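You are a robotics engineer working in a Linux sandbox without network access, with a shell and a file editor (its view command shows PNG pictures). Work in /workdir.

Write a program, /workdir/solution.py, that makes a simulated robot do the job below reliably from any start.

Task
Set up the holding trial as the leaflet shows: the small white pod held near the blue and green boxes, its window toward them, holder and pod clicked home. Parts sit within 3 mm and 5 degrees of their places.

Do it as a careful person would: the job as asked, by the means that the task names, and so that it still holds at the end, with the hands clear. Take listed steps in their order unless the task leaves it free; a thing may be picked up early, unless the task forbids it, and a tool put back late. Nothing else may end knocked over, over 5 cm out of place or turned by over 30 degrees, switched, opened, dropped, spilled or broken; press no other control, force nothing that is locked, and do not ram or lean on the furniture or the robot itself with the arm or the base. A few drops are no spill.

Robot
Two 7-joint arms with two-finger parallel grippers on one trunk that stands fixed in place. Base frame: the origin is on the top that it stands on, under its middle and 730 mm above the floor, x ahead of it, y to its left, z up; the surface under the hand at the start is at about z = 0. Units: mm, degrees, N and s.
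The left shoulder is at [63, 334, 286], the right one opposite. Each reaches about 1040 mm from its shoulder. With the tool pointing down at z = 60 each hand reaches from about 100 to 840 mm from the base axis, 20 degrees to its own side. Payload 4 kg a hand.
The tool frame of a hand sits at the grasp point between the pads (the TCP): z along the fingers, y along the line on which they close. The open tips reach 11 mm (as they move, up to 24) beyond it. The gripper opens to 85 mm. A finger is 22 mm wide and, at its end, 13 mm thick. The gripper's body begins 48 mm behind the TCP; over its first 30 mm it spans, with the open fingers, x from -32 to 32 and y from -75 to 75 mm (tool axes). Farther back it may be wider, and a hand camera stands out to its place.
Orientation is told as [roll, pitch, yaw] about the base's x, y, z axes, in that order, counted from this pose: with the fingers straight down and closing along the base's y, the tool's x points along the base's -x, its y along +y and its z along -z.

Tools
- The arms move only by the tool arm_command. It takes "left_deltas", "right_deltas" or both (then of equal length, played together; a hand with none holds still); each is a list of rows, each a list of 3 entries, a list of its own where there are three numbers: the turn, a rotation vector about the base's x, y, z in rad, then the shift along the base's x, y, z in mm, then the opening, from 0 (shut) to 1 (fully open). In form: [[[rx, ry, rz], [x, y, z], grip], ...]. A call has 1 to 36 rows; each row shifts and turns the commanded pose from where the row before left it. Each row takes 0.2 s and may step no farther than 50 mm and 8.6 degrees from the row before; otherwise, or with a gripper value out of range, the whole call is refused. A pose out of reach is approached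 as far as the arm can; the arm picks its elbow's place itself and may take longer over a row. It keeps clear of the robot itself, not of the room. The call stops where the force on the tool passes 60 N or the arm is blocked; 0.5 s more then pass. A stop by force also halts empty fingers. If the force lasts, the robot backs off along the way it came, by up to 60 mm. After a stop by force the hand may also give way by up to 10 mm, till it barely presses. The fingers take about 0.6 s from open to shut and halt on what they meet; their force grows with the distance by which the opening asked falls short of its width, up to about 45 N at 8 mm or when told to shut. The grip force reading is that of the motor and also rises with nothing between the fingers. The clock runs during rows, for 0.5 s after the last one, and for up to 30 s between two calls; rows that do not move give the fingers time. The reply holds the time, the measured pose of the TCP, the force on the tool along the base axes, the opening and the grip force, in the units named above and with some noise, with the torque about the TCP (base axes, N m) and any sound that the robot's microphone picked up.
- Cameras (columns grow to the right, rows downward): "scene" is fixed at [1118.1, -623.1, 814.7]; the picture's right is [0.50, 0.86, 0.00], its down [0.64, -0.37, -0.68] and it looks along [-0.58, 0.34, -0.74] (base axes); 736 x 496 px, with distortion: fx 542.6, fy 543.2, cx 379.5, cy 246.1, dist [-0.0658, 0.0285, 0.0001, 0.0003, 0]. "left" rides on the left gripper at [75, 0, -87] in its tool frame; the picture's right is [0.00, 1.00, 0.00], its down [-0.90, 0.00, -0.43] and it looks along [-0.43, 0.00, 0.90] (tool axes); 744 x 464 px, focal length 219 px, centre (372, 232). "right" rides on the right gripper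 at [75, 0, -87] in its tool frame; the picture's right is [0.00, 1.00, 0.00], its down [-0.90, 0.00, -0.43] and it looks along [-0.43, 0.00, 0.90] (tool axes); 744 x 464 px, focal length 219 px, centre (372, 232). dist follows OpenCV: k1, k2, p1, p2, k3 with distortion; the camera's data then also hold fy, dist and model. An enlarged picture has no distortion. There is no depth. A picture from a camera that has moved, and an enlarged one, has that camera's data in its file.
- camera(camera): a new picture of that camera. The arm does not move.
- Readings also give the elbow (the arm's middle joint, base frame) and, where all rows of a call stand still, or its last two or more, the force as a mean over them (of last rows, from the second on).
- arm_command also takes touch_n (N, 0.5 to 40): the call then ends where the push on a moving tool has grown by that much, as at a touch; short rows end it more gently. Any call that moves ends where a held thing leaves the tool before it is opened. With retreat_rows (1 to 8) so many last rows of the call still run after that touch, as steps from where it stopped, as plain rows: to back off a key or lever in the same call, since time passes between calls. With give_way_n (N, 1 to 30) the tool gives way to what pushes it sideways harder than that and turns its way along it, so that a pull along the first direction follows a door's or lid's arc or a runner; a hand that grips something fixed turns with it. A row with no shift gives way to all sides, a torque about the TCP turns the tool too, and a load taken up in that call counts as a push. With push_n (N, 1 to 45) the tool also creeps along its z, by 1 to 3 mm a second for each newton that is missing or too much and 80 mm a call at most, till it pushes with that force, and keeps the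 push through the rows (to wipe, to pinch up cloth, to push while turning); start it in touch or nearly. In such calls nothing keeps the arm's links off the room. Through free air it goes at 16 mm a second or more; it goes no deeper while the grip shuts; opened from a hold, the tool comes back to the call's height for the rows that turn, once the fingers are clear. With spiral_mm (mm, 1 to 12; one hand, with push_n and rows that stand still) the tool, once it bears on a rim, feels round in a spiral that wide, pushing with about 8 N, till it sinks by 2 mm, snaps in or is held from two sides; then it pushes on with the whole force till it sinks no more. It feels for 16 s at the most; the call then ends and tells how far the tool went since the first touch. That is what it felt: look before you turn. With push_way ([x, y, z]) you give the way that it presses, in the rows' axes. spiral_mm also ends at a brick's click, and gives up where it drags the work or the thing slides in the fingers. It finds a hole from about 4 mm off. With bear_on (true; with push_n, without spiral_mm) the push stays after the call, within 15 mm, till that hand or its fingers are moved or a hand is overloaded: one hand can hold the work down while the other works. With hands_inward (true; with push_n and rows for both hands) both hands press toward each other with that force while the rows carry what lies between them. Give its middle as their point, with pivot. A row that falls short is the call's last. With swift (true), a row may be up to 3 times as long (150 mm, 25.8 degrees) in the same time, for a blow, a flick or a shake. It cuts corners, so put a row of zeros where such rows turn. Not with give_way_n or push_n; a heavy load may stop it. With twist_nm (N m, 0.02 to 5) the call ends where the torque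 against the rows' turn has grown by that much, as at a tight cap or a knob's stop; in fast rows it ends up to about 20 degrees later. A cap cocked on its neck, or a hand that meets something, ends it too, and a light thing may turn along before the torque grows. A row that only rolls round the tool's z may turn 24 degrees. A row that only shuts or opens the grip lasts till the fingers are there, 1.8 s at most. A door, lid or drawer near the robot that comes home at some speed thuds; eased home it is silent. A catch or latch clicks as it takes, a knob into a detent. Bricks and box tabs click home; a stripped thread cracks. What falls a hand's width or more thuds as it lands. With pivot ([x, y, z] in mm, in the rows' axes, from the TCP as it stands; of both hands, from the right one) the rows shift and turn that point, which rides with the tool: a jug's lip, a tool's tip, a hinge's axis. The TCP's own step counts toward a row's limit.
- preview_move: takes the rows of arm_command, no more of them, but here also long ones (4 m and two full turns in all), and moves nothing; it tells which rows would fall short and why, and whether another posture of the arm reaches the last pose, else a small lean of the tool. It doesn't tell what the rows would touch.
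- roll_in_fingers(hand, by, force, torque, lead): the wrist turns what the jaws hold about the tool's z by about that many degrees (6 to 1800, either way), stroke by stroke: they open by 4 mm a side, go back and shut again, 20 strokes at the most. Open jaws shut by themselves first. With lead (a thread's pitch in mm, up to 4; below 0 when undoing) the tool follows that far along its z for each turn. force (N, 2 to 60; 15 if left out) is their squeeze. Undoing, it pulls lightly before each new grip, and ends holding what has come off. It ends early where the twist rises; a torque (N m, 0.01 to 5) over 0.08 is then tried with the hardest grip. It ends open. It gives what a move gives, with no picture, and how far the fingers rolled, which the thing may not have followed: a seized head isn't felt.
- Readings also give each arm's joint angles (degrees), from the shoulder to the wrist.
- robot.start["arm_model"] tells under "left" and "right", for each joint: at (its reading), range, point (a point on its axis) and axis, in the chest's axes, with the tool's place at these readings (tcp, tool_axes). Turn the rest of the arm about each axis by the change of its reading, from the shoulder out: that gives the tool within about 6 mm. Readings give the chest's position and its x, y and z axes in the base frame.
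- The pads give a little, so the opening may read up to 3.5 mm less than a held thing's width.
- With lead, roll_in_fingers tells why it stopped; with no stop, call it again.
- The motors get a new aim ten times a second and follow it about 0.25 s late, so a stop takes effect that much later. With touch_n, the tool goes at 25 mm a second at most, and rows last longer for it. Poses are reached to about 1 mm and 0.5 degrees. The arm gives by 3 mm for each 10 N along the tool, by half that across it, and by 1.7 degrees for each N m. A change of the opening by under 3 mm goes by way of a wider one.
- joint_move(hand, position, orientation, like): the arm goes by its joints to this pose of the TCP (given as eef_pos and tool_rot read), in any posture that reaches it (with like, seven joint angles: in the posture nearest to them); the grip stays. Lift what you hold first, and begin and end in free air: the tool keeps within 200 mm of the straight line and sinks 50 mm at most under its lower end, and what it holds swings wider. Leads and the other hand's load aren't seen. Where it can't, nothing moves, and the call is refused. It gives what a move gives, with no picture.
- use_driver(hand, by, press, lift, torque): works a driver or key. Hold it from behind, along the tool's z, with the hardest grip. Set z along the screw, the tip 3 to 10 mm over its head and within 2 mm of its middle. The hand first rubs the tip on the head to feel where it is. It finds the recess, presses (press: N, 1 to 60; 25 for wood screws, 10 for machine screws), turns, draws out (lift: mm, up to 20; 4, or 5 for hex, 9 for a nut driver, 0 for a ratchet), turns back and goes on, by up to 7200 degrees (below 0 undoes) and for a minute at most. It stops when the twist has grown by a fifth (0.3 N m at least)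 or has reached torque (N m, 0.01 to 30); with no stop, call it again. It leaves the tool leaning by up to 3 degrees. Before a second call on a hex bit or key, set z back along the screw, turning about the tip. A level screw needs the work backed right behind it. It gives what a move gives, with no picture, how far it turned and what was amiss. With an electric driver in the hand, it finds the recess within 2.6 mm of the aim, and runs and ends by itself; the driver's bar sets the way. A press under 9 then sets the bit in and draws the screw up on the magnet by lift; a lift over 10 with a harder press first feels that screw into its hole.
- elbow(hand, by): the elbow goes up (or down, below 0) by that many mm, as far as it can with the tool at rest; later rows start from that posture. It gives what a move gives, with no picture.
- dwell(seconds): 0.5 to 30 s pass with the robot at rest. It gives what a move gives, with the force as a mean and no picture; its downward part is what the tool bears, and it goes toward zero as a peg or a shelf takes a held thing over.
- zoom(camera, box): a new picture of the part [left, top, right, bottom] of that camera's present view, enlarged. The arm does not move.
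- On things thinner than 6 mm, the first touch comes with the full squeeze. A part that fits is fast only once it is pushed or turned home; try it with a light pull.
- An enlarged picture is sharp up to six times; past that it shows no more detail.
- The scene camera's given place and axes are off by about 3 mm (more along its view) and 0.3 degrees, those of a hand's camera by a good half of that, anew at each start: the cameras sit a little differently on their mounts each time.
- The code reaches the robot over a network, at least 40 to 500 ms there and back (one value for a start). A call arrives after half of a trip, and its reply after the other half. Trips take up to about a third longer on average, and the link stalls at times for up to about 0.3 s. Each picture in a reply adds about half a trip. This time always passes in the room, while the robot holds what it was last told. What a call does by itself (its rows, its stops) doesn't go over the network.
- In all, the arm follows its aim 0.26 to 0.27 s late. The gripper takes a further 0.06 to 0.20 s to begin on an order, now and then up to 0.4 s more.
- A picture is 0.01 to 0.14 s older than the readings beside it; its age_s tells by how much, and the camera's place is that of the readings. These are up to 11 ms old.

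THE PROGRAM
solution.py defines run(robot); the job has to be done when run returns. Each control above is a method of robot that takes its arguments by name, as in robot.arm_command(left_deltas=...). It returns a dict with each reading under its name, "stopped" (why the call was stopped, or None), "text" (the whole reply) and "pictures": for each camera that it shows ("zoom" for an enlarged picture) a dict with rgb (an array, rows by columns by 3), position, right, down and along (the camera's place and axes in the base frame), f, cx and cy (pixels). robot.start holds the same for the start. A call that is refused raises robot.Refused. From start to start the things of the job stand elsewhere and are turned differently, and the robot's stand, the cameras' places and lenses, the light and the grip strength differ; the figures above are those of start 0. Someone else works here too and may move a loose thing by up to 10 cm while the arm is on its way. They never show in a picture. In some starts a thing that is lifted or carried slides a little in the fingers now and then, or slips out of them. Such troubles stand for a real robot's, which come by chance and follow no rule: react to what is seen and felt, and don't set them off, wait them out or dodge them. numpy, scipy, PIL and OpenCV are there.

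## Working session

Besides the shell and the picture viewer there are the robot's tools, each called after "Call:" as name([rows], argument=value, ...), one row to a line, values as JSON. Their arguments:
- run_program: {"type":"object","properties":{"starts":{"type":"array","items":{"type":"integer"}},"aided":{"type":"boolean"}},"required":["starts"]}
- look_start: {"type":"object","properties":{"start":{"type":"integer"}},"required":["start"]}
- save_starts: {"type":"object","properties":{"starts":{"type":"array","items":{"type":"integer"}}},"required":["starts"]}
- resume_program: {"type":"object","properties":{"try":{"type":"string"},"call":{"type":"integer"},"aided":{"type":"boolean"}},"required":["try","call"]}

Start 0 reads:
t: 0.0
left_eef_pos: [540.5, -56.1, 310.6]
left_tool_rot: [0.0, 0.0, 0.0]
left_wrist_force: [0.1, -0.3, -0.2]
left_torque: [-0.03, -0.02, 0.01]
left_width: 85.3
left_grasp_force: 0.0
left_joint angles: [38.5, 46.5, -0.4, 35.4, 0.3, 98.1, 141.3]
left_elbow: [301.9, 142.8, 575.2]
right_eef_pos: [408.6, -475.7, 277.7]
right_tool_rot: [0.0, 0.0, 0.0]
right_wrist_force: [-1.1, 0.1, 0.6]
right_torque: [-0.02, 0.04, -0.03]
right_width: 85.4
right_grasp_force: 0.0
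right_joint angles: [10.8, 13.0, 41.8, 100.3, -9.2, 70.2, -146.6]
right_elbow: [156.7, -315.7, 697.5]
chest position: [0.0, -0.1, 285.6]
chest axes: [[1.0, -0.0002, 0.0], [0.0002, 1.0, 0.0], [0.0, 0.0, 1.0]]
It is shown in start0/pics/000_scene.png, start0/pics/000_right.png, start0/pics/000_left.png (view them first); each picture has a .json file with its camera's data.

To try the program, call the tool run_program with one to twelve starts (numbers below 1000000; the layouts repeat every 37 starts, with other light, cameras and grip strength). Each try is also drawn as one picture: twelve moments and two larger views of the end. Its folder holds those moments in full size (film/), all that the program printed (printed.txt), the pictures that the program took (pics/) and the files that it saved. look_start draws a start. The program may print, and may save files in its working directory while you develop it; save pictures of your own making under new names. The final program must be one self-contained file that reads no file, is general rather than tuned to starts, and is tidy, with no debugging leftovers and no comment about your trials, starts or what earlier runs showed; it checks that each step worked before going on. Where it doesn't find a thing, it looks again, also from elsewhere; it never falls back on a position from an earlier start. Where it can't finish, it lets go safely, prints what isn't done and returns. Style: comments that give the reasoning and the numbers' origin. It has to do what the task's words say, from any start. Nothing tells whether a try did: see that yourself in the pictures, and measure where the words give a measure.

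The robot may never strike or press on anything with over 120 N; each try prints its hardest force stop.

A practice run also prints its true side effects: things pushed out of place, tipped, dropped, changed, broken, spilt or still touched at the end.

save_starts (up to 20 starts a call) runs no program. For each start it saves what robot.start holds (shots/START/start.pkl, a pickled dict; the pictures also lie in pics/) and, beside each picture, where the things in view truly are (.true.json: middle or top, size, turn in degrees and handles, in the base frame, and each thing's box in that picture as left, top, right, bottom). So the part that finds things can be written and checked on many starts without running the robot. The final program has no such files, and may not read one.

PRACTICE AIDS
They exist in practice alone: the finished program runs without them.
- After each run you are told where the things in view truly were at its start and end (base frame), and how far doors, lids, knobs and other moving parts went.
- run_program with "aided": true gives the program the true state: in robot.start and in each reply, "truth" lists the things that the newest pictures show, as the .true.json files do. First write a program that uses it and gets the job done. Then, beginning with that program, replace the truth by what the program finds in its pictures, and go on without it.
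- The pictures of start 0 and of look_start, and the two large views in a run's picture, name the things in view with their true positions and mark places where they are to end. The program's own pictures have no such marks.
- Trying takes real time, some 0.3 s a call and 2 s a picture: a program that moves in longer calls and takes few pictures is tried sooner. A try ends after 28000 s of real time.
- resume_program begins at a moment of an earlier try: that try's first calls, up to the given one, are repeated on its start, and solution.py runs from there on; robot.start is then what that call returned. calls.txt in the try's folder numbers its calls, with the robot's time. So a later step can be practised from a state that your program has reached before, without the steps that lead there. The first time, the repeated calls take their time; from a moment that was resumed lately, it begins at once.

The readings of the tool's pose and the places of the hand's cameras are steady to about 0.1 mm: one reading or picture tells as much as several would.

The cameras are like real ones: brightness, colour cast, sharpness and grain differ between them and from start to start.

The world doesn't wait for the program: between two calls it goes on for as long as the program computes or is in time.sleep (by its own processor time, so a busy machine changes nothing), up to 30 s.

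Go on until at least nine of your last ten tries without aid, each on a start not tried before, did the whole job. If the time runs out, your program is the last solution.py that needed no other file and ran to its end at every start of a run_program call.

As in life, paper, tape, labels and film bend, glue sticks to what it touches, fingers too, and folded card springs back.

```bash
cd /workdir; ls -laR . | head -50; cat start0/pics/*.json
```

```text
.:
total 16
drwxr-xr-x  4 agent agent 4096 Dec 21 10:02 .
drwxr-xr-x 22 root  root  4096 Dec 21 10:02 ..
drwxr-xr-x  2 agent agent 4096 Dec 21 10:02 pics
drwxr-xr-x  3 agent agent 4096 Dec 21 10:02 start0

./pics:
total 8
drwxr-xr-x 2 agent agent 4096 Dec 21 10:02 .
drwxr-xr-x 4 agent agent 4096 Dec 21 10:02 ..

./start0:
total 12
drwxr-xr-x 3 agent agent 4096 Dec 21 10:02 .
drwxr-xr-x 4 agent agent 4096 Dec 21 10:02 ..
drwxr-xr-x 2 agent agent 4096 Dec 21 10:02 pics

./start0/pics:
total 1484
drwxr-xr-x 2 agent agent   4096 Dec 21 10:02 .
drwxr-xr-x 3 agent agent   4096 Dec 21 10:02 ..
-rw-r--r-- 1 agent agent    194 Jan  1  1970 000_left.json
-rw-r--r-- 1 agent agent 499457 Jan  1  1970 000_left.png
-rw-r--r-- 1 agent agent    195 Jan  1  1970 000_right.json
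-rw-r--r-- 1 agent agent 441960 Jan  1  1970 000_right.png
-rw-r--r-- 1 agent agent    273 Jan  1  1970 000_scene.json
-rw-r--r-- 1 agent agent 556841 Jan  1  1970 000_scene.png
{"position": [465.2, -55.7, 397.9], "right": [0.0014, 1.0, -0.0013], "down": [0.9027, -0.0007, 0.4302], "along": [0.4302, -0.0018, -0.9027], "f": 219.4, "cx": 372.0, "cy": 232.0, "age_s": 0.038}{"position": [332.3, -475.5, 364.7], "right": [0.0013, 1.0, -0.0014], "down": [0.9027, -0.0006, 0.4303], "along": [0.4303, -0.0017, -0.9027], "f": 219.4, "cx": 372.0, "cy": 232.0, "age_s": 0.044}{"position": [1118.1, -623.1, 814.7], "right": [0.5049, 0.8632, 0.0], "down": [0.6356, -0.3718, -0.6766], "along": [-0.584, 0.3416, -0.7363], "f": 542.6, "cx": 379.5, "cy": 246.1, "fy": 543.2, "dist": [-0.0658, 0.0285, 0.0001, 0.0003, 0], "model": "radial", "age_s": 0.108}
```

View /workdir/start0/pics/000_scene.png

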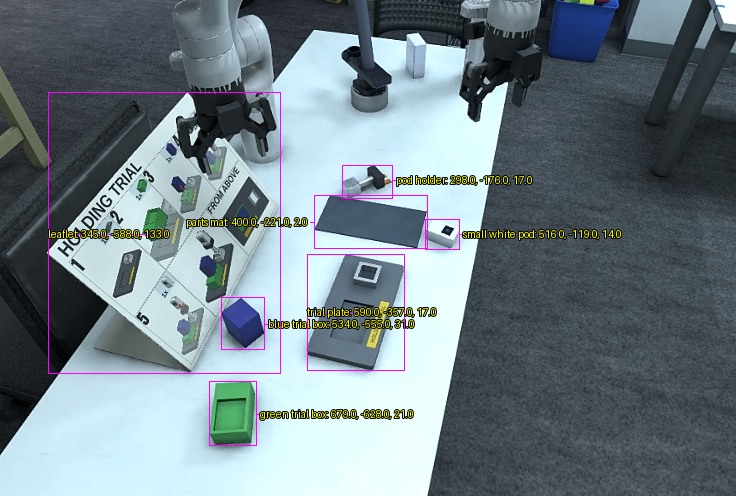

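View /workdir/start0/pics/000_right.png

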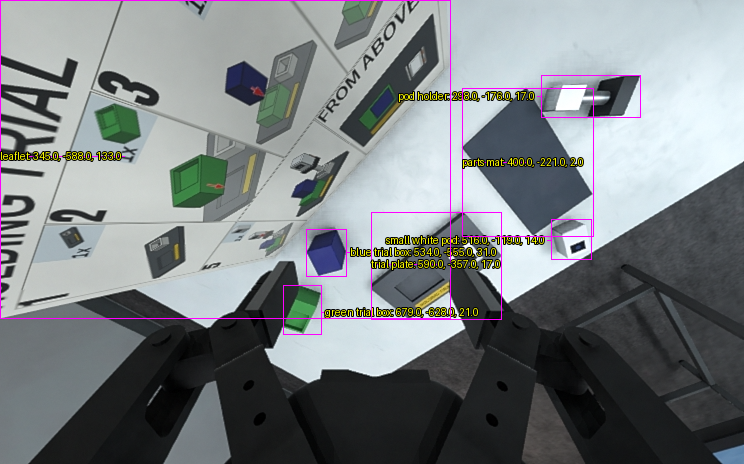

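View /workdir/start0/pics/000_left.png

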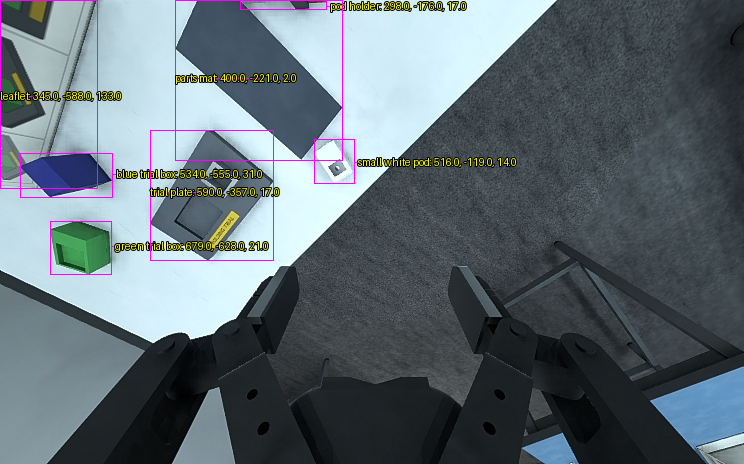

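Call:
save_starts(starts=[0,1,2,3,4,5,6,7,8,9,10,11,12,13,14,15,16,17,18,19])

```text
shots/0: start.pkl, pics/000_scene.true.json, pics/000_right.true.json, pics/000_left.true.json
shots/1: start.pkl, pics/000_scene.true.json, pics/000_right.true.json, pics/000_left.true.json
shots/2: start.pkl, pics/000_scene.true.json, pics/000_right.true.json, pics/000_left.true.json
shots/3: start.pkl, pics/000_scene.true.json, pics/000_right.true.json, pics/000_left.true.json
shots/4: start.pkl, pics/000_scene.true.json, pics/000_right.true.json, pics/000_left.true.json
shots/5: start.pkl, pics/000_scene.true.json, pics/000_right.true.json, pics/000_left.true.json
shots/6: start.pkl, pics/000_scene.true.json, pics/000_right.true.json, pics/000_left.true.json
shots/7: start.pkl, pics/000_scene.true.json, pics/000_right.true.json, pics/000_left.true.json
shots/8: start.pkl, pics/000_scene.true.json, pics/000_right.true.json, pics/000_left.true.json
shots/9: start.pkl, pics/000_scene.true.json, pics/000_right.true.json, pics/000_left.true.json
shots/10: start.pkl, pics/000_scene.true.json, pics/000_right.true.json, pics/000_left.true.json
shots/11: start.pkl, pics/000_scene.true.json, pics/000_right.true.json, pics/000_left.true.json
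shots/12: start.pkl, pics/000_scene.true.json, pics/000_right.true.json, pics/000_left.true.json
shots/13: start.pkl, pics/000_scene.true.json, pics/000_right.true.json, pics/000_left.true.json
shots/14: start.pkl, pics/000_scene.true.json, pics/000_right.true.json, pics/000_left.true.json
shots/15: start.pkl, pics/000_scene.true.json, pics/000_right.true.json, pics/000_left.true.json
shots/16: start.pkl, pics/000_scene.true.json, pics/000_right.true.json, pics/000_left.true.json
shots/17: start.pkl, pics/000_scene.true.json, pics/000_right.true.json, pics/000_left.true.json
shots/18: start.pkl, pics/000_scene.true.json, pics/000_right.true.json, pics/000_left.true.json
shots/19: start.pkl, pics/000_scene.true.json, pics/000_right.true.json, pics/000_left.true.json
```

```bash
cd /workdir; ls -R shots | head -40; cat shots/0/pics/*scene*.true.json; nproc; free -g; python3 -c "import cv2, scipy, numpy; print(cv2.__version__, scipy.__version__, numpy.__version__)"; pip list 2>/dev/null
```

```text
shots:
0
1
10
11
12
13
14
15
16
17
18
19
2
3
4
5
6
7
8
9

shots/0:
pics
start.pkl

shots/0/pics:
000_left.json
000_left.png
000_left.true.json
000_right.json
000_right.png
000_right.true.json
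000_scene.json
000_scene.png
000_scene.true.json

shots/1:
pics
start.pkl
{"time_s": 0.0, "things": [{"name": "green trial box", "centre": [679.0, -628.0, 21.0], "size": [84.0, 56.0, 42.0], "yaw": -26.0, "tilt": 0, "foot_top_z": [0.0, 42.0], "box": [209, 381, 256, 445]}, {"name": "blue trial box", "centre": [534.0, -555.0, 31.0], "size": [50.0, 44.0, 62.0], "yaw": -162.0, "tilt": 0, "foot_top_z": [0.0, 62.0], "box": [221, 297, 264, 349]}, {"name": "pod holder", "centre": [298.0, -176.0, 17.0], "size": [36.0, 45.0, 113.0], "yaw": 91.0, "tilt": 88, "foot_top_z": [-4.0, 37.0], "box": [342, 165, 392, 198]}, {"name": "small white pod", "centre": [516.0, -119.0, 14.0], "size": [28.0, 38.0, 60.0], "yaw": -149.0, "tilt": 90, "foot_top_z": [0.0, 28.0], "box": [425, 219, 459, 249]}, {"name": "leaflet", "centre": [345.0, -588.0, 133.0], "size": [420.0, 193.0, 265.0], "yaw": 136.0, "tilt": 0, "foot_top_z": [0.0, 265.0], "box": [48, 92, 280, 373]}, {"name": "trial plate", "centre": [590.0, -357.0, 17.0], "size": [230.0, 120.0, 34.0], "yaw": 135.0, "tilt": 0, "foot_top_z": [0.0, 34.0], "box": [307, 254, 404, 370]}, {"name": "parts mat", "centre": [400.0, -221.0, 2.0], "size": [110.0, 220.0, 4.0], "yaw": 136.0, "tilt": 0, "foot_top_z": [0.0, 4.0], "box": [314, 195, 427, 248]}]}2
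               total        used        free      shared  buff/cache   available
Mem:               3           0           3           0           0           3
Swap:              0           0           0
4.12.0 1.16.1 2.3.5
```

Call:
save_starts(starts=[20,21,22,23,24,25,26,27,28,29,30,31,32,33,34,35,36])

```text
shots/20: start.pkl, pics/000_scene.true.json, pics/000_right.true.json, pics/000_left.true.json
shots/21: start.pkl, pics/000_scene.true.json, pics/000_right.true.json, pics/000_left.true.json
shots/22: start.pkl, pics/000_scene.true.json, pics/000_right.true.json, pics/000_left.true.json
shots/23: start.pkl, pics/000_scene.true.json, pics/000_right.true.json, pics/000_left.true.json
start 24: the simulator could not run this start; take another
shots/25: start.pkl, pics/000_scene.true.json, pics/000_right.true.json, pics/000_left.true.json
shots/26: start.pkl, pics/000_scene.true.json, pics/000_right.true.json, pics/000_left.true.json
shots/27: start.pkl, pics/000_scene.true.json, pics/000_right.true.json, pics/000_left.true.json
shots/28: start.pkl, pics/000_scene.true.json, pics/000_right.true.json, pics/000_left.true.json
shots/29: start.pkl, pics/000_scene.true.json, pics/000_right.true.json, pics/000_left.true.json
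shots/30: start.pkl, pics/000_scene.true.json, pics/000_right.true.json, pics/000_left.true.json
shots/31: start.pkl, pics/000_scene.true.json, pics/000_right.true.json, pics/000_left.true.json
shots/32: start.pkl, pics/000_scene.true.json, pics/000_right.true.json, pics/000_left.true.json
shots/33: start.pkl, pics/000_scene.true.json, pics/000_right.true.json, pics/000_left.true.json
shots/34: start.pkl, pics/000_scene.true.json, pics/000_right.true.json, pics/000_left.true.json
shots/35: start.pkl, pics/000_scene.true.json, pics/000_right.true.json, pics/000_left.true.json
shots/36: start.pkl, pics/000_scene.true.json, pics/000_right.true.json, pics/000_left.true.json
```

```bash
cd /workdir; cat > show_true.py <<'E'
import json,pickle,sys
for s in range(37):
    try: st=pickle.load(open(f'shots/{s}/start.pkl','rb'))
    except Exception as e: continue
    th={}
    for c in ['scene','left','right']:
        for t in json.load(open(f'shots/{s}/pics/000_{c}.true.json'))['things']: th[t['name']]=t
    print('---',s, st['left_eef_pos'],st['right_eef_pos'],st['pictures']['scene']['position'], st['chest position'])
    for n,t in sorted(th.items()): print('   ',n,t['centre'],t['size'],t['yaw'],t['tilt'],t['foot_top_z'], {k:v for k,v in t.items() if k not in('name','centre','size','yaw','tilt','foot_top_z','box')})
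E
python3 -c "
import pickle
st=pickle.load(open('shots/0/start.pkl','rb'))
for k,v in st.items():
    if k=='pictures':
        for c,p in v.items(): print(c,{a:(b if a!='rgb' else b.shape) for a,b in p.items()})
    else: print(k,repr(v))
"; python3 show_true.py | head -90
```

```text
stopped None
text 't: 0.0\nleft_eef_pos: [540.5, -56.1, 310.6]\nleft_tool_rot: [0.0, 0.0, 0.0]\nleft_wrist_force: [0.1, -0.3, -0.2]\nleft_torque: [-0.03, -0.02, 0.01]\nleft_width: 85.3\nleft_grasp_force: 0.0\nleft_joint angles: [38.5, 46.5, -0.4, 35.4, 0.3, 98.1, 141.3]\nleft_elbow: [301.9, 142.8, 575.2]\nright_eef_pos: [408.6, -475.7, 277.7]\nright_tool_rot: [0.0, 0.0, 0.0]\nright_wrist_force: [-1.1, 0.1, 0.6]\nright_torque: [-0.02, 0.04, -0.03]\nright_width: 85.4\nright_grasp_force: 0.0\nright_joint angles: [10.8, 13.0, 41.8, 100.3, -9.2, 70.2, -146.6]\nright_elbow: [156.7, -315.7, 697.5]\nchest position: [0.0, -0.1, 285.6]\nchest axes: [[1.0, -0.0002, 0.0], [0.0002, 1.0, 0.0], [0.0, 0.0, 1.0]]'
t 0.0
left_eef_pos [540.5, -56.1, 310.6]
left_tool_rot [0.0, 0.0, 0.0]
left_wrist_force [0.1, -0.3, -0.2]
left_torque [-0.03, -0.02, 0.01]
left_width 85.3
left_grasp_force 0.0
left_joint angles [38.5, 46.5, -0.4, 35.4, 0.3, 98.1, 141.3]
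left_elbow [301.9, 142.8, 575.2]
right_eef_pos [408.6, -475.7, 277.7]
right_tool_rot [0.0, 0.0, 0.0]
right_wrist_force [-1.1, 0.1, 0.6]
right_torque [-0.02, 0.04, -0.03]
right_width 85.4
right_grasp_force 0.0
right_joint angles [10.8, 13.0, 41.8, 100.3, -9.2, 70.2, -146.6]
right_elbow [156.7, -315.7, 697.5]
chest position [0.0, -0.1, 285.6]
chest axes [[1.0, -0.0002, 0.0], [0.0002, 1.0, 0.0], [0.0, 0.0, 1.0]]
scene {'position': array([1118.1, -623.1,  814.7]), 'right': array([0.5049, 0.8632, 0.    ]), 'down': array([ 0.6356, -0.3718, -0.6766]), 'along': array([-0.584 ,  0.3416, -0.7363]), 'f': 542.6, 'cx': 379.5, 'cy': 246.1, 'fy': 543.2, 'dist': array([-0.0658,  0.0285,  0.0001,  0.0003,  0.    ]), 'model': 'radial', 'age_s': 0.108, 'rgb': (496, 736, 3)}
right {'position': array([ 332.3, -475.5,  364.7]), 'right': array([ 0.0013,  1.    , -0.0014]), 'down': array([ 9.027e-01, -6.000e-04,  4.303e-01]), 'along': array([ 0.4303, -0.0017, -0.9027]), 'f': 219.4, 'cx': 372.0, 'cy': 232.0, 'age_s': 0.044, 'rgb': (464, 744, 3)}
left {'position': array([465.2, -55.7, 397.9]), 'right': array([ 0.0014,  1.    , -0.0013]), 'down': array([ 9.027e-01, -7.000e-04,  4.302e-01]), 'along': array([ 0.4302, -0.0018, -0.9027]), 'f': 219.4, 'cx': 372.0, 'cy': 232.0, 'age_s': 0.038, 'rgb': (464, 744, 3)}
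arm_model {'left': {'at': [38.51, 46.46, -0.44, 35.45, 0.33, 98.09, 141.25], 'range': [[-175.0, 175.0], [-126.0, 126.0], [-175.0, 175.0], [2.0, 145.0], [-175.0, 175.0], [-117.0, 117.0], [-175.0, 175.0]], 'point': [[60.0, 330.0, -128.3], [63.3, 334.2, 0.0], [186.7, 244.2, 144.9], [302.0, 144.3, 289.9], [458.9, 10.1, 319.3], [540.5, -55.7, 334.2], [540.4, -55.9, 166.7]], 'axis': [[0.0, 0.0, -1.0], [0.6227, 0.7825, 0.0], [0.5672, -0.4514, 0.6888], [0.6269, 0.7791, -0.0056], [0.7719, -0.62, 0.1408], [0.6263, 0.7796, 0.0], [0.0, 0.0, -1.0]], 'slides': [False, False, False, False, False, False, False], 'tcp': [540.4, -55.9, 24.7], 'tool_axes': [[-1.0, 0.0004, 0.0], [0.0004, 1.0, 0.0], [0.0, 0.0, -1.0]]}, 'right': {'at': [10.79, 12.99, 41.79, 100.28, -9.17, 70.17, -146.61], 'range': [[-175.0, 175.0], [-126.0, 126.0], [-175.0, 175.0], [2.0, 145.0], [-175.0, 175.0], [-117.0, 117.0], [-175.0, 175.0]], 'point': [[60.0, -330.0, -128.3], [61.0, -335.3, 0.0], [108.7, -332.7, 205.0], [158.3, -318.4, 409.1], [325.2, -420.9, 337.5], [408.5, -475.6, 301.6], [408.7, -475.5, 134.1]], 'axis': [[0.0, 0.0, 1.0], [-0.1871, 0.9823, 0.0], [-0.2209, -0.0421, -0.9744], [0.4983, 0.8539, -0.1498], [-0.7855, 0.5179, 0.3389], [0.5504, 0.8349, 0.0], [-0.0003, 0.0002, 1.0]], 'slides': [False, False, False, False, False, False, False], 'tcp': [408.7, -475.5, -7.9], 'tool_axes': [[-1.0, 0.0002, -0.0003], [0.0002, 1.0, -0.0002], [0.0003, -0.0002, -1.0]]}}
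--- 0 [540.5, -56.1, 310.6] [408.6, -475.7, 277.7] [1118.1 -623.1  814.7] [0.0, -0.1, 285.6]
    blue trial box [534.0, -555.0, 31.0] [50.0, 44.0, 62.0] -162.0 0 [0.0, 62.0] {}
    green trial box [679.0, -628.0, 21.0] [84.0, 56.0, 42.0] -26.0 0 [0.0, 42.0] {}
    leaflet [345.0, -588.0, 133.0] [420.0, 193.0, 265.0] 136.0 0 [0.0, 265.0] {}
    parts mat [400.0, -221.0, 2.0] [110.0, 220.0, 4.0] 136.0 0 [0.0, 4.0] {}
    pod holder [298.0, -176.0, 17.0] [36.0, 45.0, 113.0] 91.0 88 [-4.0, 37.0] {}
    small white pod [516.0, -119.0, 14.0] [28.0, 38.0, 60.0] -149.0 90 [0.0, 28.0] {}
    trial plate [590.0, -357.0, 17.0] [230.0, 120.0, 34.0] 135.0 0 [0.0, 34.0] {}
--- 1 [534.7, -95.4, 245.9] [430.5, -616.9, 276.8] [1106.8 -644.5  739.1] [0.1, 0.0, 285.8]
    blue trial box [610.0, -588.0, 31.0] [50.0, 44.0, 62.0] 168.0 0 [0.0, 62.0] {}
    green trial box [754.0, -468.0, 21.0] [84.0, 56.0, 42.0] 95.0 0 [0.0, 42.0] {}
    leaflet [365.0, -561.0, 133.0] [420.0, 193.0, 265.0] 133.0 0 [0.0, 265.0] {}
    parts mat [458.0, -151.0, 2.0] [110.0, 220.0, 4.0] 127.0 0 [0.0, 4.0] {}
    pod holder [333.0, -202.0, 58.0] [36.0, 45.0, 113.0] 170.0 7 [-1.0, 118.0] {}
    small white pod [522.0, -124.0, 34.0] [28.0, 38.0, 60.0] 150.0 0 [4.0, 64.0] {}
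    trial plate [590.0, -357.0, 17.0] [230.0, 120.0, 34.0] 135.0 0 [0.0, 34.0] {}
--- 2 [538.3, -74.2, 285.8] [484.4, -575.6, 260.7] [1735.4 -564.6 1367.6] [-0.0, -0.1, 285.7]
    blue trial box [604.0, -674.0, 31.0] [50.0, 44.0, 62.0] -153.0 0 [0.0, 62.0] {}
    green trial box [842.0, -545.0, 21.0] [84.0, 56.0, 42.0] 27.0 0 [0.0, 42.0] {}
    leaflet [342.0, -562.0, 133.0] [420.0, 193.0, 265.0] 135.0 0 [0.0, 265.0] {}
    parts mat [445.0, -233.0, 2.0] [110.0, 220.0, 4.0] 135.0 0 [0.0, 4.0] {}
    pod holder [443.0, -444.0, 57.0] [36.0, 45.0, 113.0] 107.0 0 [0.0, 113.0] {}
    small white pod [631.0, -222.0, 30.0] [28.0, 38.0, 60.0] 128.0 0 [0.0, 60.0] {}
    trial plate [626.0, -393.0, 17.0] [230.0, 120.0, 34.0] 135.0 0 [0.0, 34.0] {}
--- 3 [540.2, -58.8, 297.6] [423.4, -462.4, 287.5] [1245.2 -472.3  606.5] [-0.0, -0.1, 285.8]
    blue trial box [633.0, -598.0, 31.0] [50.0, 44.0, 62.0] -29.0 0 [0.0, 62.0] {}
    green trial box [716.0, -490.0, 21.0] [84.0, 56.0, 42.0] 24.0 0 [0.0, 42.0] {}
    leaflet [338.0, -558.0, 133.0] [420.0, 193.0, 265.0] 138.0 0 [0.0, 265.0] {}
    parts mat [381.0, -189.0, 2.0] [110.0, 220.0, 4.0] 138.0 0 [0.0, 4.0] {}
    pod holder [392.0, -352.0, 57.0] [36.0, 45.0, 113.0] 128.0 0 [0.0, 113.0] {}
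    small white pod [465.0, -226.0, 14.0] [28.0, 38.0, 60.0] -114.0 90 [0.0, 28.0] {}
    trial plate [590.0, -357.0, 17.0] [230.0, 120.0, 34.0] 135.0 0 [0.0, 34.0] {}
--- 4 [542.6, -28.7, 319.7] [498.1, -564.0, 240.6] [1347.5 -300.   583.5] [-0.0, -0.2, 285.8]
    blue trial box [563.0, -480.0, 31.0] [50.0, 44.0, 62.0] 37.0 0 [0.0, 62.0] {}
    green trial box [795.0, -460.0, 21.0] [84.0, 56.0, 42.0] 137.0 0 [0.0, 42.0] {}
    leaflet [313.0, -556.0, 133.0] [420.0, 193.0, 265.0] 136.0 0 [0.0, 265.0] {}
    parts mat [362.0, -212.0, 2.0] [110.0, 220.0, 4.0] 143.0 0 [0.0, 4.0] {}
    pod holder [324.0, -211.0, 61.0] [36.0, 45.0, 113.0] -151.0 0 [4.0, 117.0] {}
    small white pod [638.0, -239.0, 30.0] [28.0, 38.0, 60.0] 173.0 0 [0.0, 60.0] {}
    trial plate [590.0, -357.0, 17.0] [230.0, 120.0, 34.0] 135.0 0 [0.0, 34.0] {}
--- 5 [543.4, -15.1, 285.2] [423.8, -521.6, 260.8] [1287.  -506.6  589.1] [-0.2, -0.0, 285.9]
    blue trial box [607.0, -647.0, 31.0] [50.0, 44.0, 62.0] 93.0 0 [0.0, 62.0] {}
    green trial box [768.0, -532.0, 21.0] [84.0, 56.0, 42.0] -43.0 0 [0.0, 42.0] {}
    leaflet [291.0, -516.0, 133.0] [420.0, 193.0, 265.0] 137.0 0 [0.0, 265.0] {}
    parts mat [354.0, -210.0, 2.0] [110.0, 220.0, 4.0] 125.0 0 [0.0, 4.0] {}
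    pod holder [315.0, -197.0, 61.0] [36.0, 45.0, 113.0] 43.0 0 [4.0, 117.0] {}
    small white pod [337.0, -96.0, 14.0] [28.0, 38.0, 60.0] -59.0 90 [0.0, 28.0] {}
    trial plate [590.0, -357.0, 17.0] [230.0, 120.0, 34.0] 135.0 0 [0.0, 34.0] {}
--- 6 [372.6, -51.1, 279.3] [473.9, -584.3, 262.2] [1113.8 -448.4  776.8] [-0.0, -0.1, 285.7]
    blue trial box [457.0, -412.0, 31.0] [50.0, 44.0, 62.0] -12.0 0 [0.0, 62.0] {}
    green trial box [758.0, -346.0, 21.0] [84.0, 56.0, 42.0] -150.0 0 [0.0, 42.0] {}
    leaflet [285.0, -534.0, 133.0] [420.0, 193.0, 265.0] 135.0 0 [0.0, 265.0] {}
    parts mat [336.0, -192.0, 2.0] [110.0, 220.0, 4.0] 136.0 0 [0.0, 4.0] {}
    pod holder [310.0, -293.0, 61.0] [36.0, 45.0, 113.0] 40.0 0 [4.0, 117.0] {}
    small white pod [320.0, -174.0, 34.0] [28.0, 38.0, 60.0] 64.0 0 [4.0, 64.0] {}
    trial plate [520.0, -286.0, 17.0] [230.0, 120.0, 34.0] 135.0 0 [0.0, 34.0] {}
--- 7 [375.2, -27.8, 239.6] [408.1, -553.4, 326.6] [1163.8 -691.5  760.1] [0.1, 0.1, 285.9]
    blue trial box [591.0, -684.0, 31.0] [50.0, 44.0, 62.0] 83.0 0 [0.0, 62.0] {}
    green trial box [760.0, -511.0, 21.0] [84.0, 56.0, 42.0] 52.0 0 [0.0, 42.0] {}
    leaflet [316.0, -547.0, 133.0] [420.0, 193.0, 265.0] 130.0 0 [0.0, 265.0] {}
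    parts mat [366.0, -219.0, 2.0] [110.0, 220.0, 4.0] 134.0 0 [0.0, 4.0] {}
    pod holder [342.0, -291.0, 61.0] [36.0, 45.0, 113.0] -161.0 0 [4.0, 117.0] {}
    small white pod [536.0, -159.0, 30.0] [28.0, 38.0, 60.0] 165.0 0 [0.0, 60.0] {}
    trial plate [590.0, -357.0, 17.0] [230.0, 120.0, 34.0] 135.0 0 [0.0, 34.0] {}
--- 8 [543.3, -1.6, 309.4] [442.1, -631.6, 319.6] [1419.9 -644.1  967. ] [0.1, 0.0, 285.8]
    blue trial box [682.0, -555.0, 31.0] [50.0, 44.0, 62.0] 26.0 0 [0.0, 62.0] {}
    green trial box [725.0, -384.0, 21.0] [84.0, 56.0, 42.0] 96.0 0 [0.0, 42.0] {}
    leaflet [398.0, -565.0, 133.0] [420.0, 193.0, 265.0] 131.0 0 [0.0, 265.0] {}
    parts mat [298.0, -152.0, 2.0] [110.0, 220.0, 4.0] 166.0 0 [0.0, 4.0] {}
    pod holder [397.0, -166.0, 57.0] [36.0, 45.0, 113.0] -121.0 0 [0.0, 113.0] {}
    small white pod [389.0, -44.0, 32.0] [28.0, 38.0, 60.0] -33.0 7 [0.0, 64.0] {}
    trial plate [520.0, -286.0, 17.0] [230.0, 120.0, 34.0] 135.0 0 [0.0, 34.0] {}
--- 9 [452.5, -81.0, 292.8] [386.2, -588.7, 349.4] [ 639.4 -192.7 1340.3] [-0.1, 0.0, 285.8]
    blue trial box [202.0, -537.0, 31.0] [50.0, 44.0, 62.0] 73.0 0 [0.0, 62.0] {}
    green trial box [323.0, -515.0, 21.0] [84.0, 56.0, 42.0] 105.0 0 [0.0, 42.0] {}
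    parts mat [200.0, -80.0, 2.0] [110.0, 220.0, 4.0] 90.0 0 [0.0, 4.0] {}
    pod holder [85.0, -191.0, 57.0] [36.0, 45.0, 113.0] -68.0 0 [0.0, 113.0] {}
    small white pod [350.0, -171.0, 30.0] [28.0, 38.0, 60.0] 122.0 0 [0.0, 60.0] {}
    trial plate [215.0, -320.0, 17.0] [230.0, 120.0, 34.0] 90.0 0 [0.0, 34.0] {}
--- 10 [369.1, -73.5, 344.7] [410.3, -600.2, 305.4] [1216.6 -468.4  732.8] [0.1, -0.2, 285.8]
    blue trial box [610.0, -612.0, 31.0] [50.0, 44.0, 62.0] 105.0 0 [0.0, 62.0] {}
    green trial box [816.0, -534.0, 21.0] [84.0, 56.0, 42.0] 163.0 0 [0.0, 42.0] {}
    leaflet [330.0, -500.0, 133.0] [420.0, 193.0, 265.0] 144.0 0 [0.0, 265.0] {}
    parts mat [453.0, -194.0, 2.0] [110.0, 220.0, 4.0] 122.0 0 [0.0, 4.0] {}
    pod holder [462.0, -223.0, 61.0] [36.0, 45.0, 113.0] -92.0 0 [4.0, 117.0] {}
    small white pod [619.0, -216.0, 30.0] [28.0, 38.0, 60.0] -144.0 0 [0.0, 60.0] {}
    trial plate [590.0, -357.0, 17.0] [230.0, 120.0, 34.0] 135.0 0 [0.0, 34.0] {}
--- 11 [375.5, -22.7, 244.8] [412.7, -633.3, 345.5] [1415.2 -338.8  648.6] [-0.0, -0.1, 285.8]
    blue trial box [665.0, -560.0, 31.0] [50.0, 44.0, 62.0] 116.0 0 [0.0, 62.0] {}
    green trial box [784.0, -648.0, 21.0] [84.0, 56.0, 42.0] 138.0 0 [0.0, 42.0] {}Traceback (most recent call last):
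  File "/workdir/show_true.py", line 9, in <module>
    for n,t in sorted(th.items()): print('   ',n,t['centre'],t['size'],t['yaw'],t['tilt'],t['foot_top_z'], {k:v for k,v in t.items() if k not in('name','centre','size','yaw','tilt','foot_top_z','box')})
                                   ~~~~~^^^^^^^^^^^^^^^^^^^^^^^^^^^^^^^^^^^^^^^^^^^^^^^^^^^^^^^^^^^^^^^^^^^^^^^^^^^^^^^^^^^^^^^^^^^^^^^^^^^^^^^^^^^^^^^^^^^^^^^^^^^^^^^^^^^^^^^^^^^^^^^^^^^^^^^^^^^^^^^^^^
BrokenPipeError: [Errno 32] Broken pipe
```

```bash
cd /workdir; cat > show2.py <<'E'
import json,pickle,sys
import numpy as np
from PIL import Image, ImageDraw
ims=[]
for s in range(37):
    try: st=pickle.load(open(f'shots/{s}/start.pkl','rb'))
    except Exception as e: continue
    th={}
    for c in ['scene','left','right']:
        for t in json.load(open(f'shots/{s}/pics/000_{c}.true.json'))['things']: th[t['name']]=t
    out=f'{s:2d} '
    for n,k in [('trial plate','PL'),('green trial box','G'),('blue trial box','B'),('pod holder','H'),('small white pod','P'),('leaflet','L')]:
        t=th.get(n)
        out+= f"{k}({t['centre'][0]:.0f},{t['centre'][1]:.0f},{t['centre'][2]:.0f} y{t['yaw']:.0f} t{t['tilt']}) " if t else k+'- '
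    print(out, [n for n in th if n not in ('trial plate','green trial box','blue trial box','pod holder','small white pod','leaflet','parts mat')], set(tuple(t['size']) for t in th.values())-{(50.0, 44.0, 62.0),(84.0, 56.0, 42.0),(420.0, 193.0, 265.0),(110.0, 220.0, 4.0),(36.0, 45.0, 113.0),(28.0, 38.0, 60.0),(230.0, 120.0, 34.0)}, st['pictures']['scene']['rgb'].shape, round(st['pictures']['scene']['f']))
    im=Image.fromarray(st['pictures']['scene']['rgb']).resize((490,330)); ImageDraw.Draw(im).text((5,5),str(s),fill='red',font_size=24); ims.append(im)
for k in range(3):
    M=Image.new('RGB',(490*4,330*3))
    for i,im in enumerate(ims[k*12:k*12+12]): M.paste(im,((i%4)*490,(i//4)*330))
    M.save(f'm{k}.png')
E
python3 show2.py
```

```text
 0 PL(590,-357,17 y135 t0) G(679,-628,21 y-26 t0) B(534,-555,31 y-162 t0) H(298,-176,17 y91 t88) P(516,-119,14 y-149 t90) L(345,-588,133 y136 t0)  [] set() (496, 736, 3) 543
 1 PL(590,-357,17 y135 t0) G(754,-468,21 y95 t0) B(610,-588,31 y168 t0) H(333,-202,58 y170 t7) P(522,-124,34 y150 t0) L(365,-561,133 y133 t0)  [] set() (496, 736, 3) 540
 2 PL(626,-393,17 y135 t0) G(842,-545,21 y27 t0) B(604,-674,31 y-153 t0) H(443,-444,57 y107 t0) P(631,-222,30 y128 t0) L(342,-562,133 y135 t0)  [] set() (496, 736, 3) 634
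 3 PL(590,-357,17 y135 t0) G(716,-490,21 y24 t0) B(633,-598,31 y-29 t0) H(392,-352,57 y128 t0) P(465,-226,14 y-114 t90) L(338,-558,133 y138 t0)  [] set() (496, 736, 3) 634
 4 PL(590,-357,17 y135 t0) G(795,-460,21 y137 t0) B(563,-480,31 y37 t0) H(324,-211,61 y-151 t0) P(638,-239,30 y173 t0) L(313,-556,133 y136 t0)  [] set() (496, 736, 3) 623
 5 PL(590,-357,17 y135 t0) G(768,-532,21 y-43 t0) B(607,-647,31 y93 t0) H(315,-197,61 y43 t0) P(337,-96,14 y-59 t90) L(291,-516,133 y137 t0)  [] set() (496, 736, 3) 588
 6 PL(520,-286,17 y135 t0) G(758,-346,21 y-150 t0) B(457,-412,31 y-12 t0) H(310,-293,61 y40 t0) P(320,-174,34 y64 t0) L(285,-534,133 y135 t0)  [] set() (496, 736, 3) 563
 7 PL(590,-357,17 y135 t0) G(760,-511,21 y52 t0) B(591,-684,31 y83 t0) H(342,-291,61 y-161 t0) P(536,-159,30 y165 t0) L(316,-547,133 y130 t0)  [] set() (496, 736, 3) 588
 8 PL(520,-286,17 y135 t0) G(725,-384,21 y96 t0) B(682,-555,31 y26 t0) H(397,-166,57 y-121 t0) P(389,-44,32 y-33 t7) L(398,-565,133 y131 t0)  [] set() (496, 736, 3) 634
 9 PL(215,-320,17 y90 t0) G(323,-515,21 y105 t0) B(202,-537,31 y73 t0) H(85,-191,57 y-68 t0) P(350,-171,30 y122 t0) L-  [] set() (496, 736, 3) 634
10 PL(590,-357,17 y135 t0) G(816,-534,21 y163 t0) B(610,-612,31 y105 t0) H(462,-223,61 y-92 t0) P(619,-216,30 y-144 t0) L(330,-500,133 y144 t0)  [] set() (496, 736, 3) 498
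11 PL- G(784,-648,21 y138 t0) B(665,-560,31 y116 t0) H(398,-313,57 y-120 t0) P(503,-71,34 y-112 t0) L(378,-553,133 y145 t0)  [] set() (496, 736, 3) 560
12 PL(520,-286,17 y135 t0) G(696,-397,21 y-87 t0) B(577,-462,31 y-108 t0) H(225,-261,57 y-127 t0) P(480,-106,30 y93 t0) L(388,-527,133 y148 t0)  [] set() (496, 736, 3) 518
13 PL(520,-286,17 y135 t0) G(782,-539,21 y-65 t0) B(623,-600,31 y67 t0) H(272,-333,17 y118 t88) P(268,-174,34 y132 t0) L(362,-587,133 y134 t0)  [] set() (496, 736, 3) 476
14 PL(520,-286,17 y135 t0) G(686,-430,21 y166 t0) B(558,-506,31 y94 t0) H(186,-262,57 y-62 t0) P(587,-145,30 y125 t0) L(296,-530,133 y132 t0)  [] set() (496, 736, 3) 588
15 PL(520,-286,17 y135 t0) G(770,-400,21 y-51 t0) B(724,-536,31 y129 t0) H(275,-283,57 y127 t0) P(367,-59,34 y58 t0) L(414,-503,133 y136 t0)  [] set() (496, 736, 3) 597
16 PL(520,-286,17 y135 t0) G(748,-382,21 y31 t0) B(772,-488,31 y29 t0) H(377,-120,61 y-123 t0) P(578,-185,30 y-88 t0) L(395,-536,133 y149 t0)  [] set() (496, 736, 3) 568
17 PL(590,-357,17 y135 t0) G(759,-527,21 y34 t0) B(602,-574,31 y-180 t0) H(425,-193,61 y-101 t0) P(542,-174,33 y166 t9) L(314,-514,133 y136 t0)  [] set() (496, 736, 3) 634
18 PL(590,-357,17 y135 t0) G(744,-519,21 y31 t0) B(617,-554,31 y86 t0) H(409,-307,17 y-62 t88) P(631,-231,30 y-99 t0) L(331,-527,133 y140 t0)  [] set() (496, 736, 3) 634
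19 PL(520,-286,17 y135 t0) G(719,-369,21 y-113 t0) B(587,-490,31 y-52 t0) H(212,-151,57 y79 t0) P(284,-109,32 y-83 t13) L(327,-525,133 y136 t0)  [] set() (496, 736, 3) 480
20 PL(520,-286,17 y135 t0) G(782,-423,21 y-159 t0) B(698,-535,31 y-8 t0) H(208,-295,57 y151 t0) P(371,-101,34 y60 t0) L(332,-542,133 y131 t0)  [] set() (496, 736, 3) 634
21 PL(555,-322,17 y135 t0) G(737,-486,21 y63 t0) B(502,-422,31 y-43 t0) H(439,-371,57 y149 t0) P(338,-133,32 y15 t7) L(325,-554,133 y140 t0)  [] set() (496, 736, 3) 579
22 PL(520,-286,17 y135 t0) G(724,-332,21 y27 t0) B(644,-451,31 y116 t0) H(195,-242,57 y7 t0) P(358,-148,34 y22 t0) L(298,-538,133 y133 t0)  [] set() (496, 736, 3) 634
23 PL(555,-322,17 y135 t0) G(730,-456,21 y-81 t0) B(819,-553,31 y-91 t0) H(303,-198,61 y-120 t0) P(504,-112,30 y-43 t0) L(456,-537,133 y136 t0)  [] set() (496, 736, 3) 482
25 PL(555,-322,17 y135 t0) G(689,-501,21 y29 t0) B(777,-626,31 y153 t0) H(389,-351,57 y-123 t0) P(406,-179,34 y-163 t0) L(401,-603,133 y126 t0)  [] set() (496, 736, 3) 530
26 PL(449,-216,17 y135 t0) G(705,-369,21 y51 t0) B(559,-498,31 y-54 t0) H(182,-181,57 y171 t0) P(281,-17,34 y-90 t0) L(324,-517,133 y136 t0)  [] set() (496, 736, 3) 544
27 PL(520,-286,17 y135 t0) G(806,-382,21 y-35 t0) B(607,-486,31 y4 t0) H(235,-232,61 y6 t0) P(380,-11,30 y18 t0) L(308,-550,133 y132 t0)  [] set() (496, 736, 3) 564
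28 PL(661,-428,17 y135 t0) G(866,-494,21 y65 t0) B(697,-626,31 y60 t0) H(496,-367,17 y119 t88) P(519,-193,34 y4 t0) L(360,-568,133 y140 t0)  [] set() (496, 736, 3) 548
29 PL(590,-357,17 y135 t0) G(767,-441,21 y51 t0) B(685,-519,31 y44 t0) H(351,-187,61 y-61 t0) P(569,-158,30 y166 t0) L(410,-538,133 y138 t0)  [] set() (496, 736, 3) 517
30 PL(590,-357,17 y135 t0) G(784,-489,21 y-167 t0) B(652,-545,31 y97 t0) H(461,-399,57 y70 t0) P(472,-278,23 y-45 t76) L(363,-543,133 y136 t0)  [] set() (496, 736, 3) 634
31 PL(590,-357,17 y135 t0) G(794,-452,21 y66 t0) B(703,-614,31 y44 t0) H(421,-281,21 y-131 t84) P(484,-126,34 y-19 t0) L(339,-521,133 y134 t0)  [] set() (496, 736, 3) 634
32 PL(520,-286,17 y135 t0) G(677,-512,21 y-52 t0) B(440,-437,31 y-42 t0) H(192,-240,61 y170 t0) P(284,14,30 y-107 t0) L(326,-545,133 y136 t0)  [] set() (496, 736, 3) 530
33 PL(520,-286,17 y135 t0) G(710,-387,21 y116 t0) B(792,-542,31 y-31 t0) H(383,-217,27 y-37 t78) P(411,-106,33 y50 t9) L(357,-539,133 y134 t0)  [] set() (496, 736, 3) 634
34 PL(520,-286,17 y135 t0) G(711,-360,21 y57 t0) B(552,-480,31 y-9 t0) H(358,-337,57 y154 t0) P(246,-111,32 y91 t10) L(308,-508,133 y134 t0)  [] set() (496, 736, 3) 634
35 PL(590,-357,17 y135 t0) G(628,-221,21 y136 t0) B(712,-501,31 y29 t0) H(447,-271,61 y163 t0) P(414,-78,30 y-165 t0) L(441,-602,133 y151 t0)  [] set() (496, 736, 3) 634
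36 PL(590,-357,17 y135 t0) G(847,-468,21 y173 t0) B(650,-566,31 y58 t0) H(389,-399,57 y-177 t0) P(500,-149,34 y178 t0) L(334,-591,133 y135 t0)  [] set() (496, 736, 3) 634
```

View /workdir/m0.png

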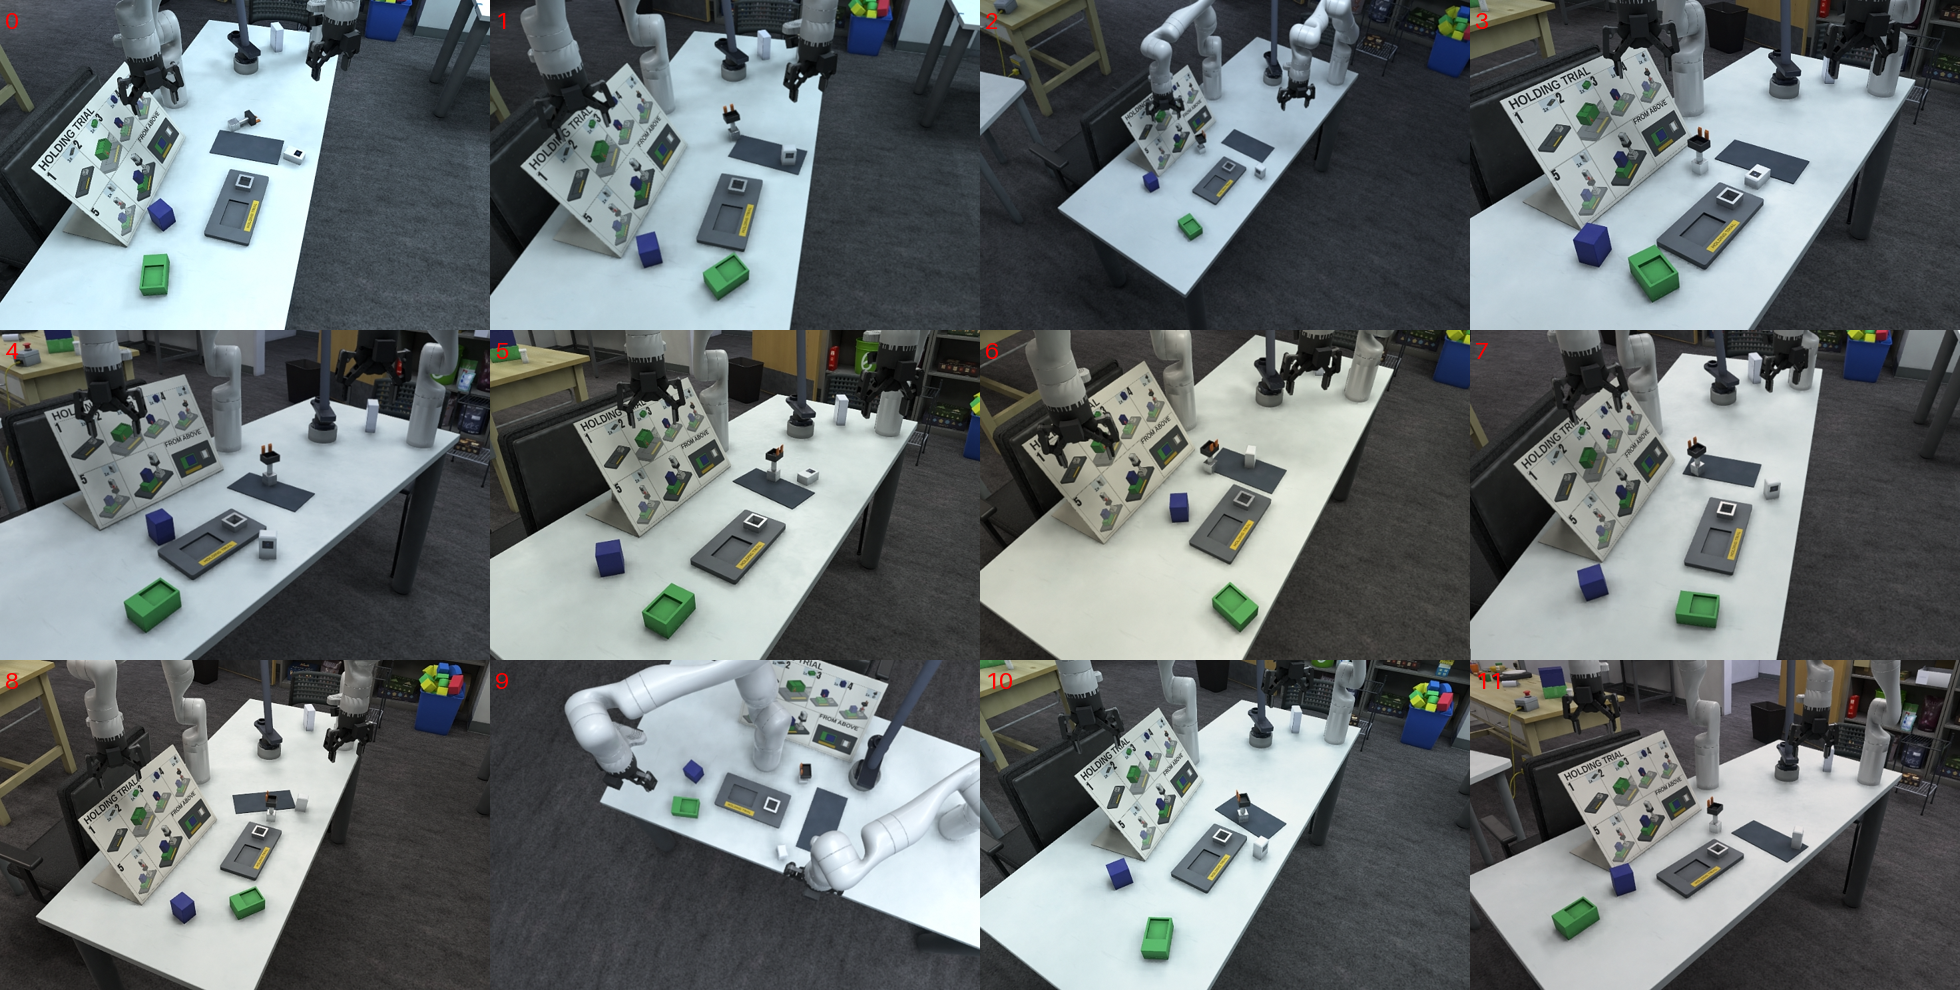

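View /workdir/m2.png

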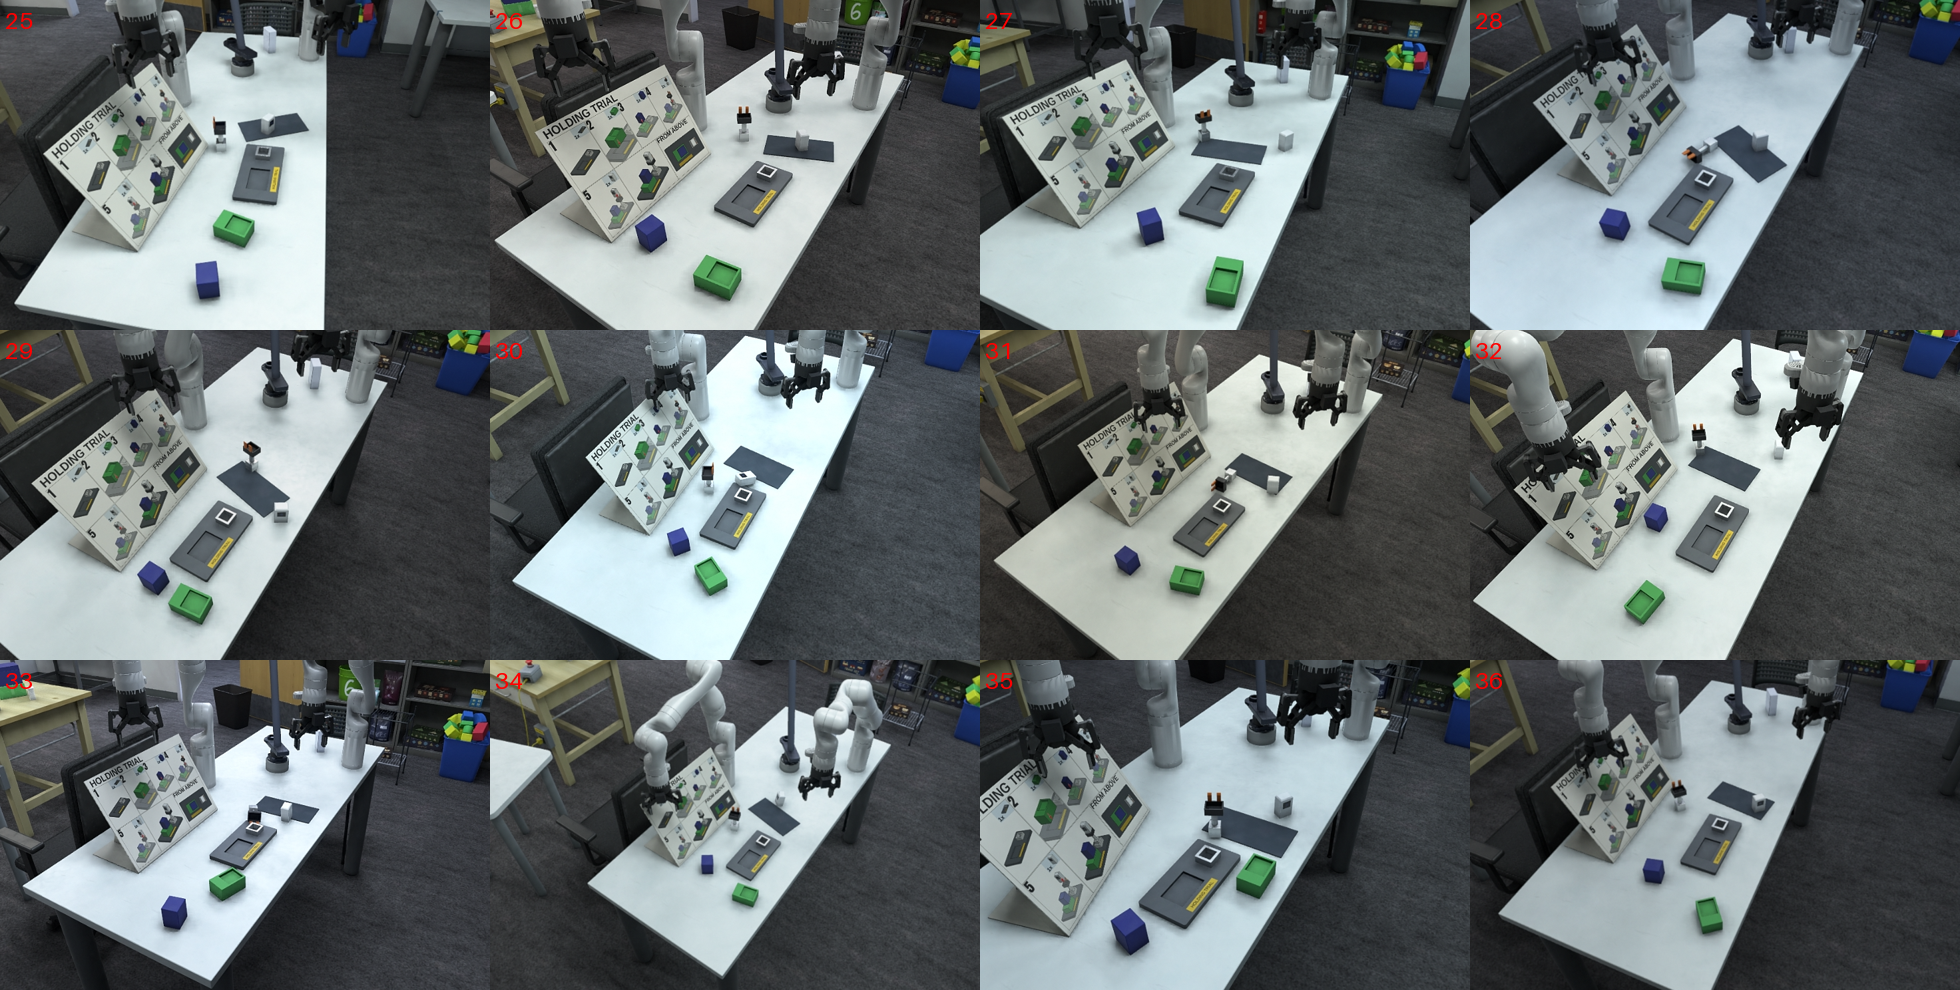

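```bash
cd /workdir; cat > solution.py <<'E'
import numpy as np, pickle
from PIL import Image
def run(robot):
    st=robot.start
    for t in st['truth']: print(t)
    def z(cam,box,name):
        r=robot.zoom(camera=cam,box=box)
        p=r['pictures']['zoom']
        print(name,{k:(v if k!='rgb' else v.shape) for k,v in p.items()})
        Image.fromarray(p['rgb']).save(name+'.png')
    T={t['name']:t for t in st['truth']}
    z('scene',[80,60,360,340],'leaf')
    z('scene',[90,170,250,330],'leaf1')
    z('scene',[190,140,350,300],'leaf2')
    z('scene',[330,170,490,290],'parts')
    z('scene',[290,220,490,380],'plate')
    print([m for m in dir(robot) if not m.startswith('_')])
E
```

```text
(no output)
```

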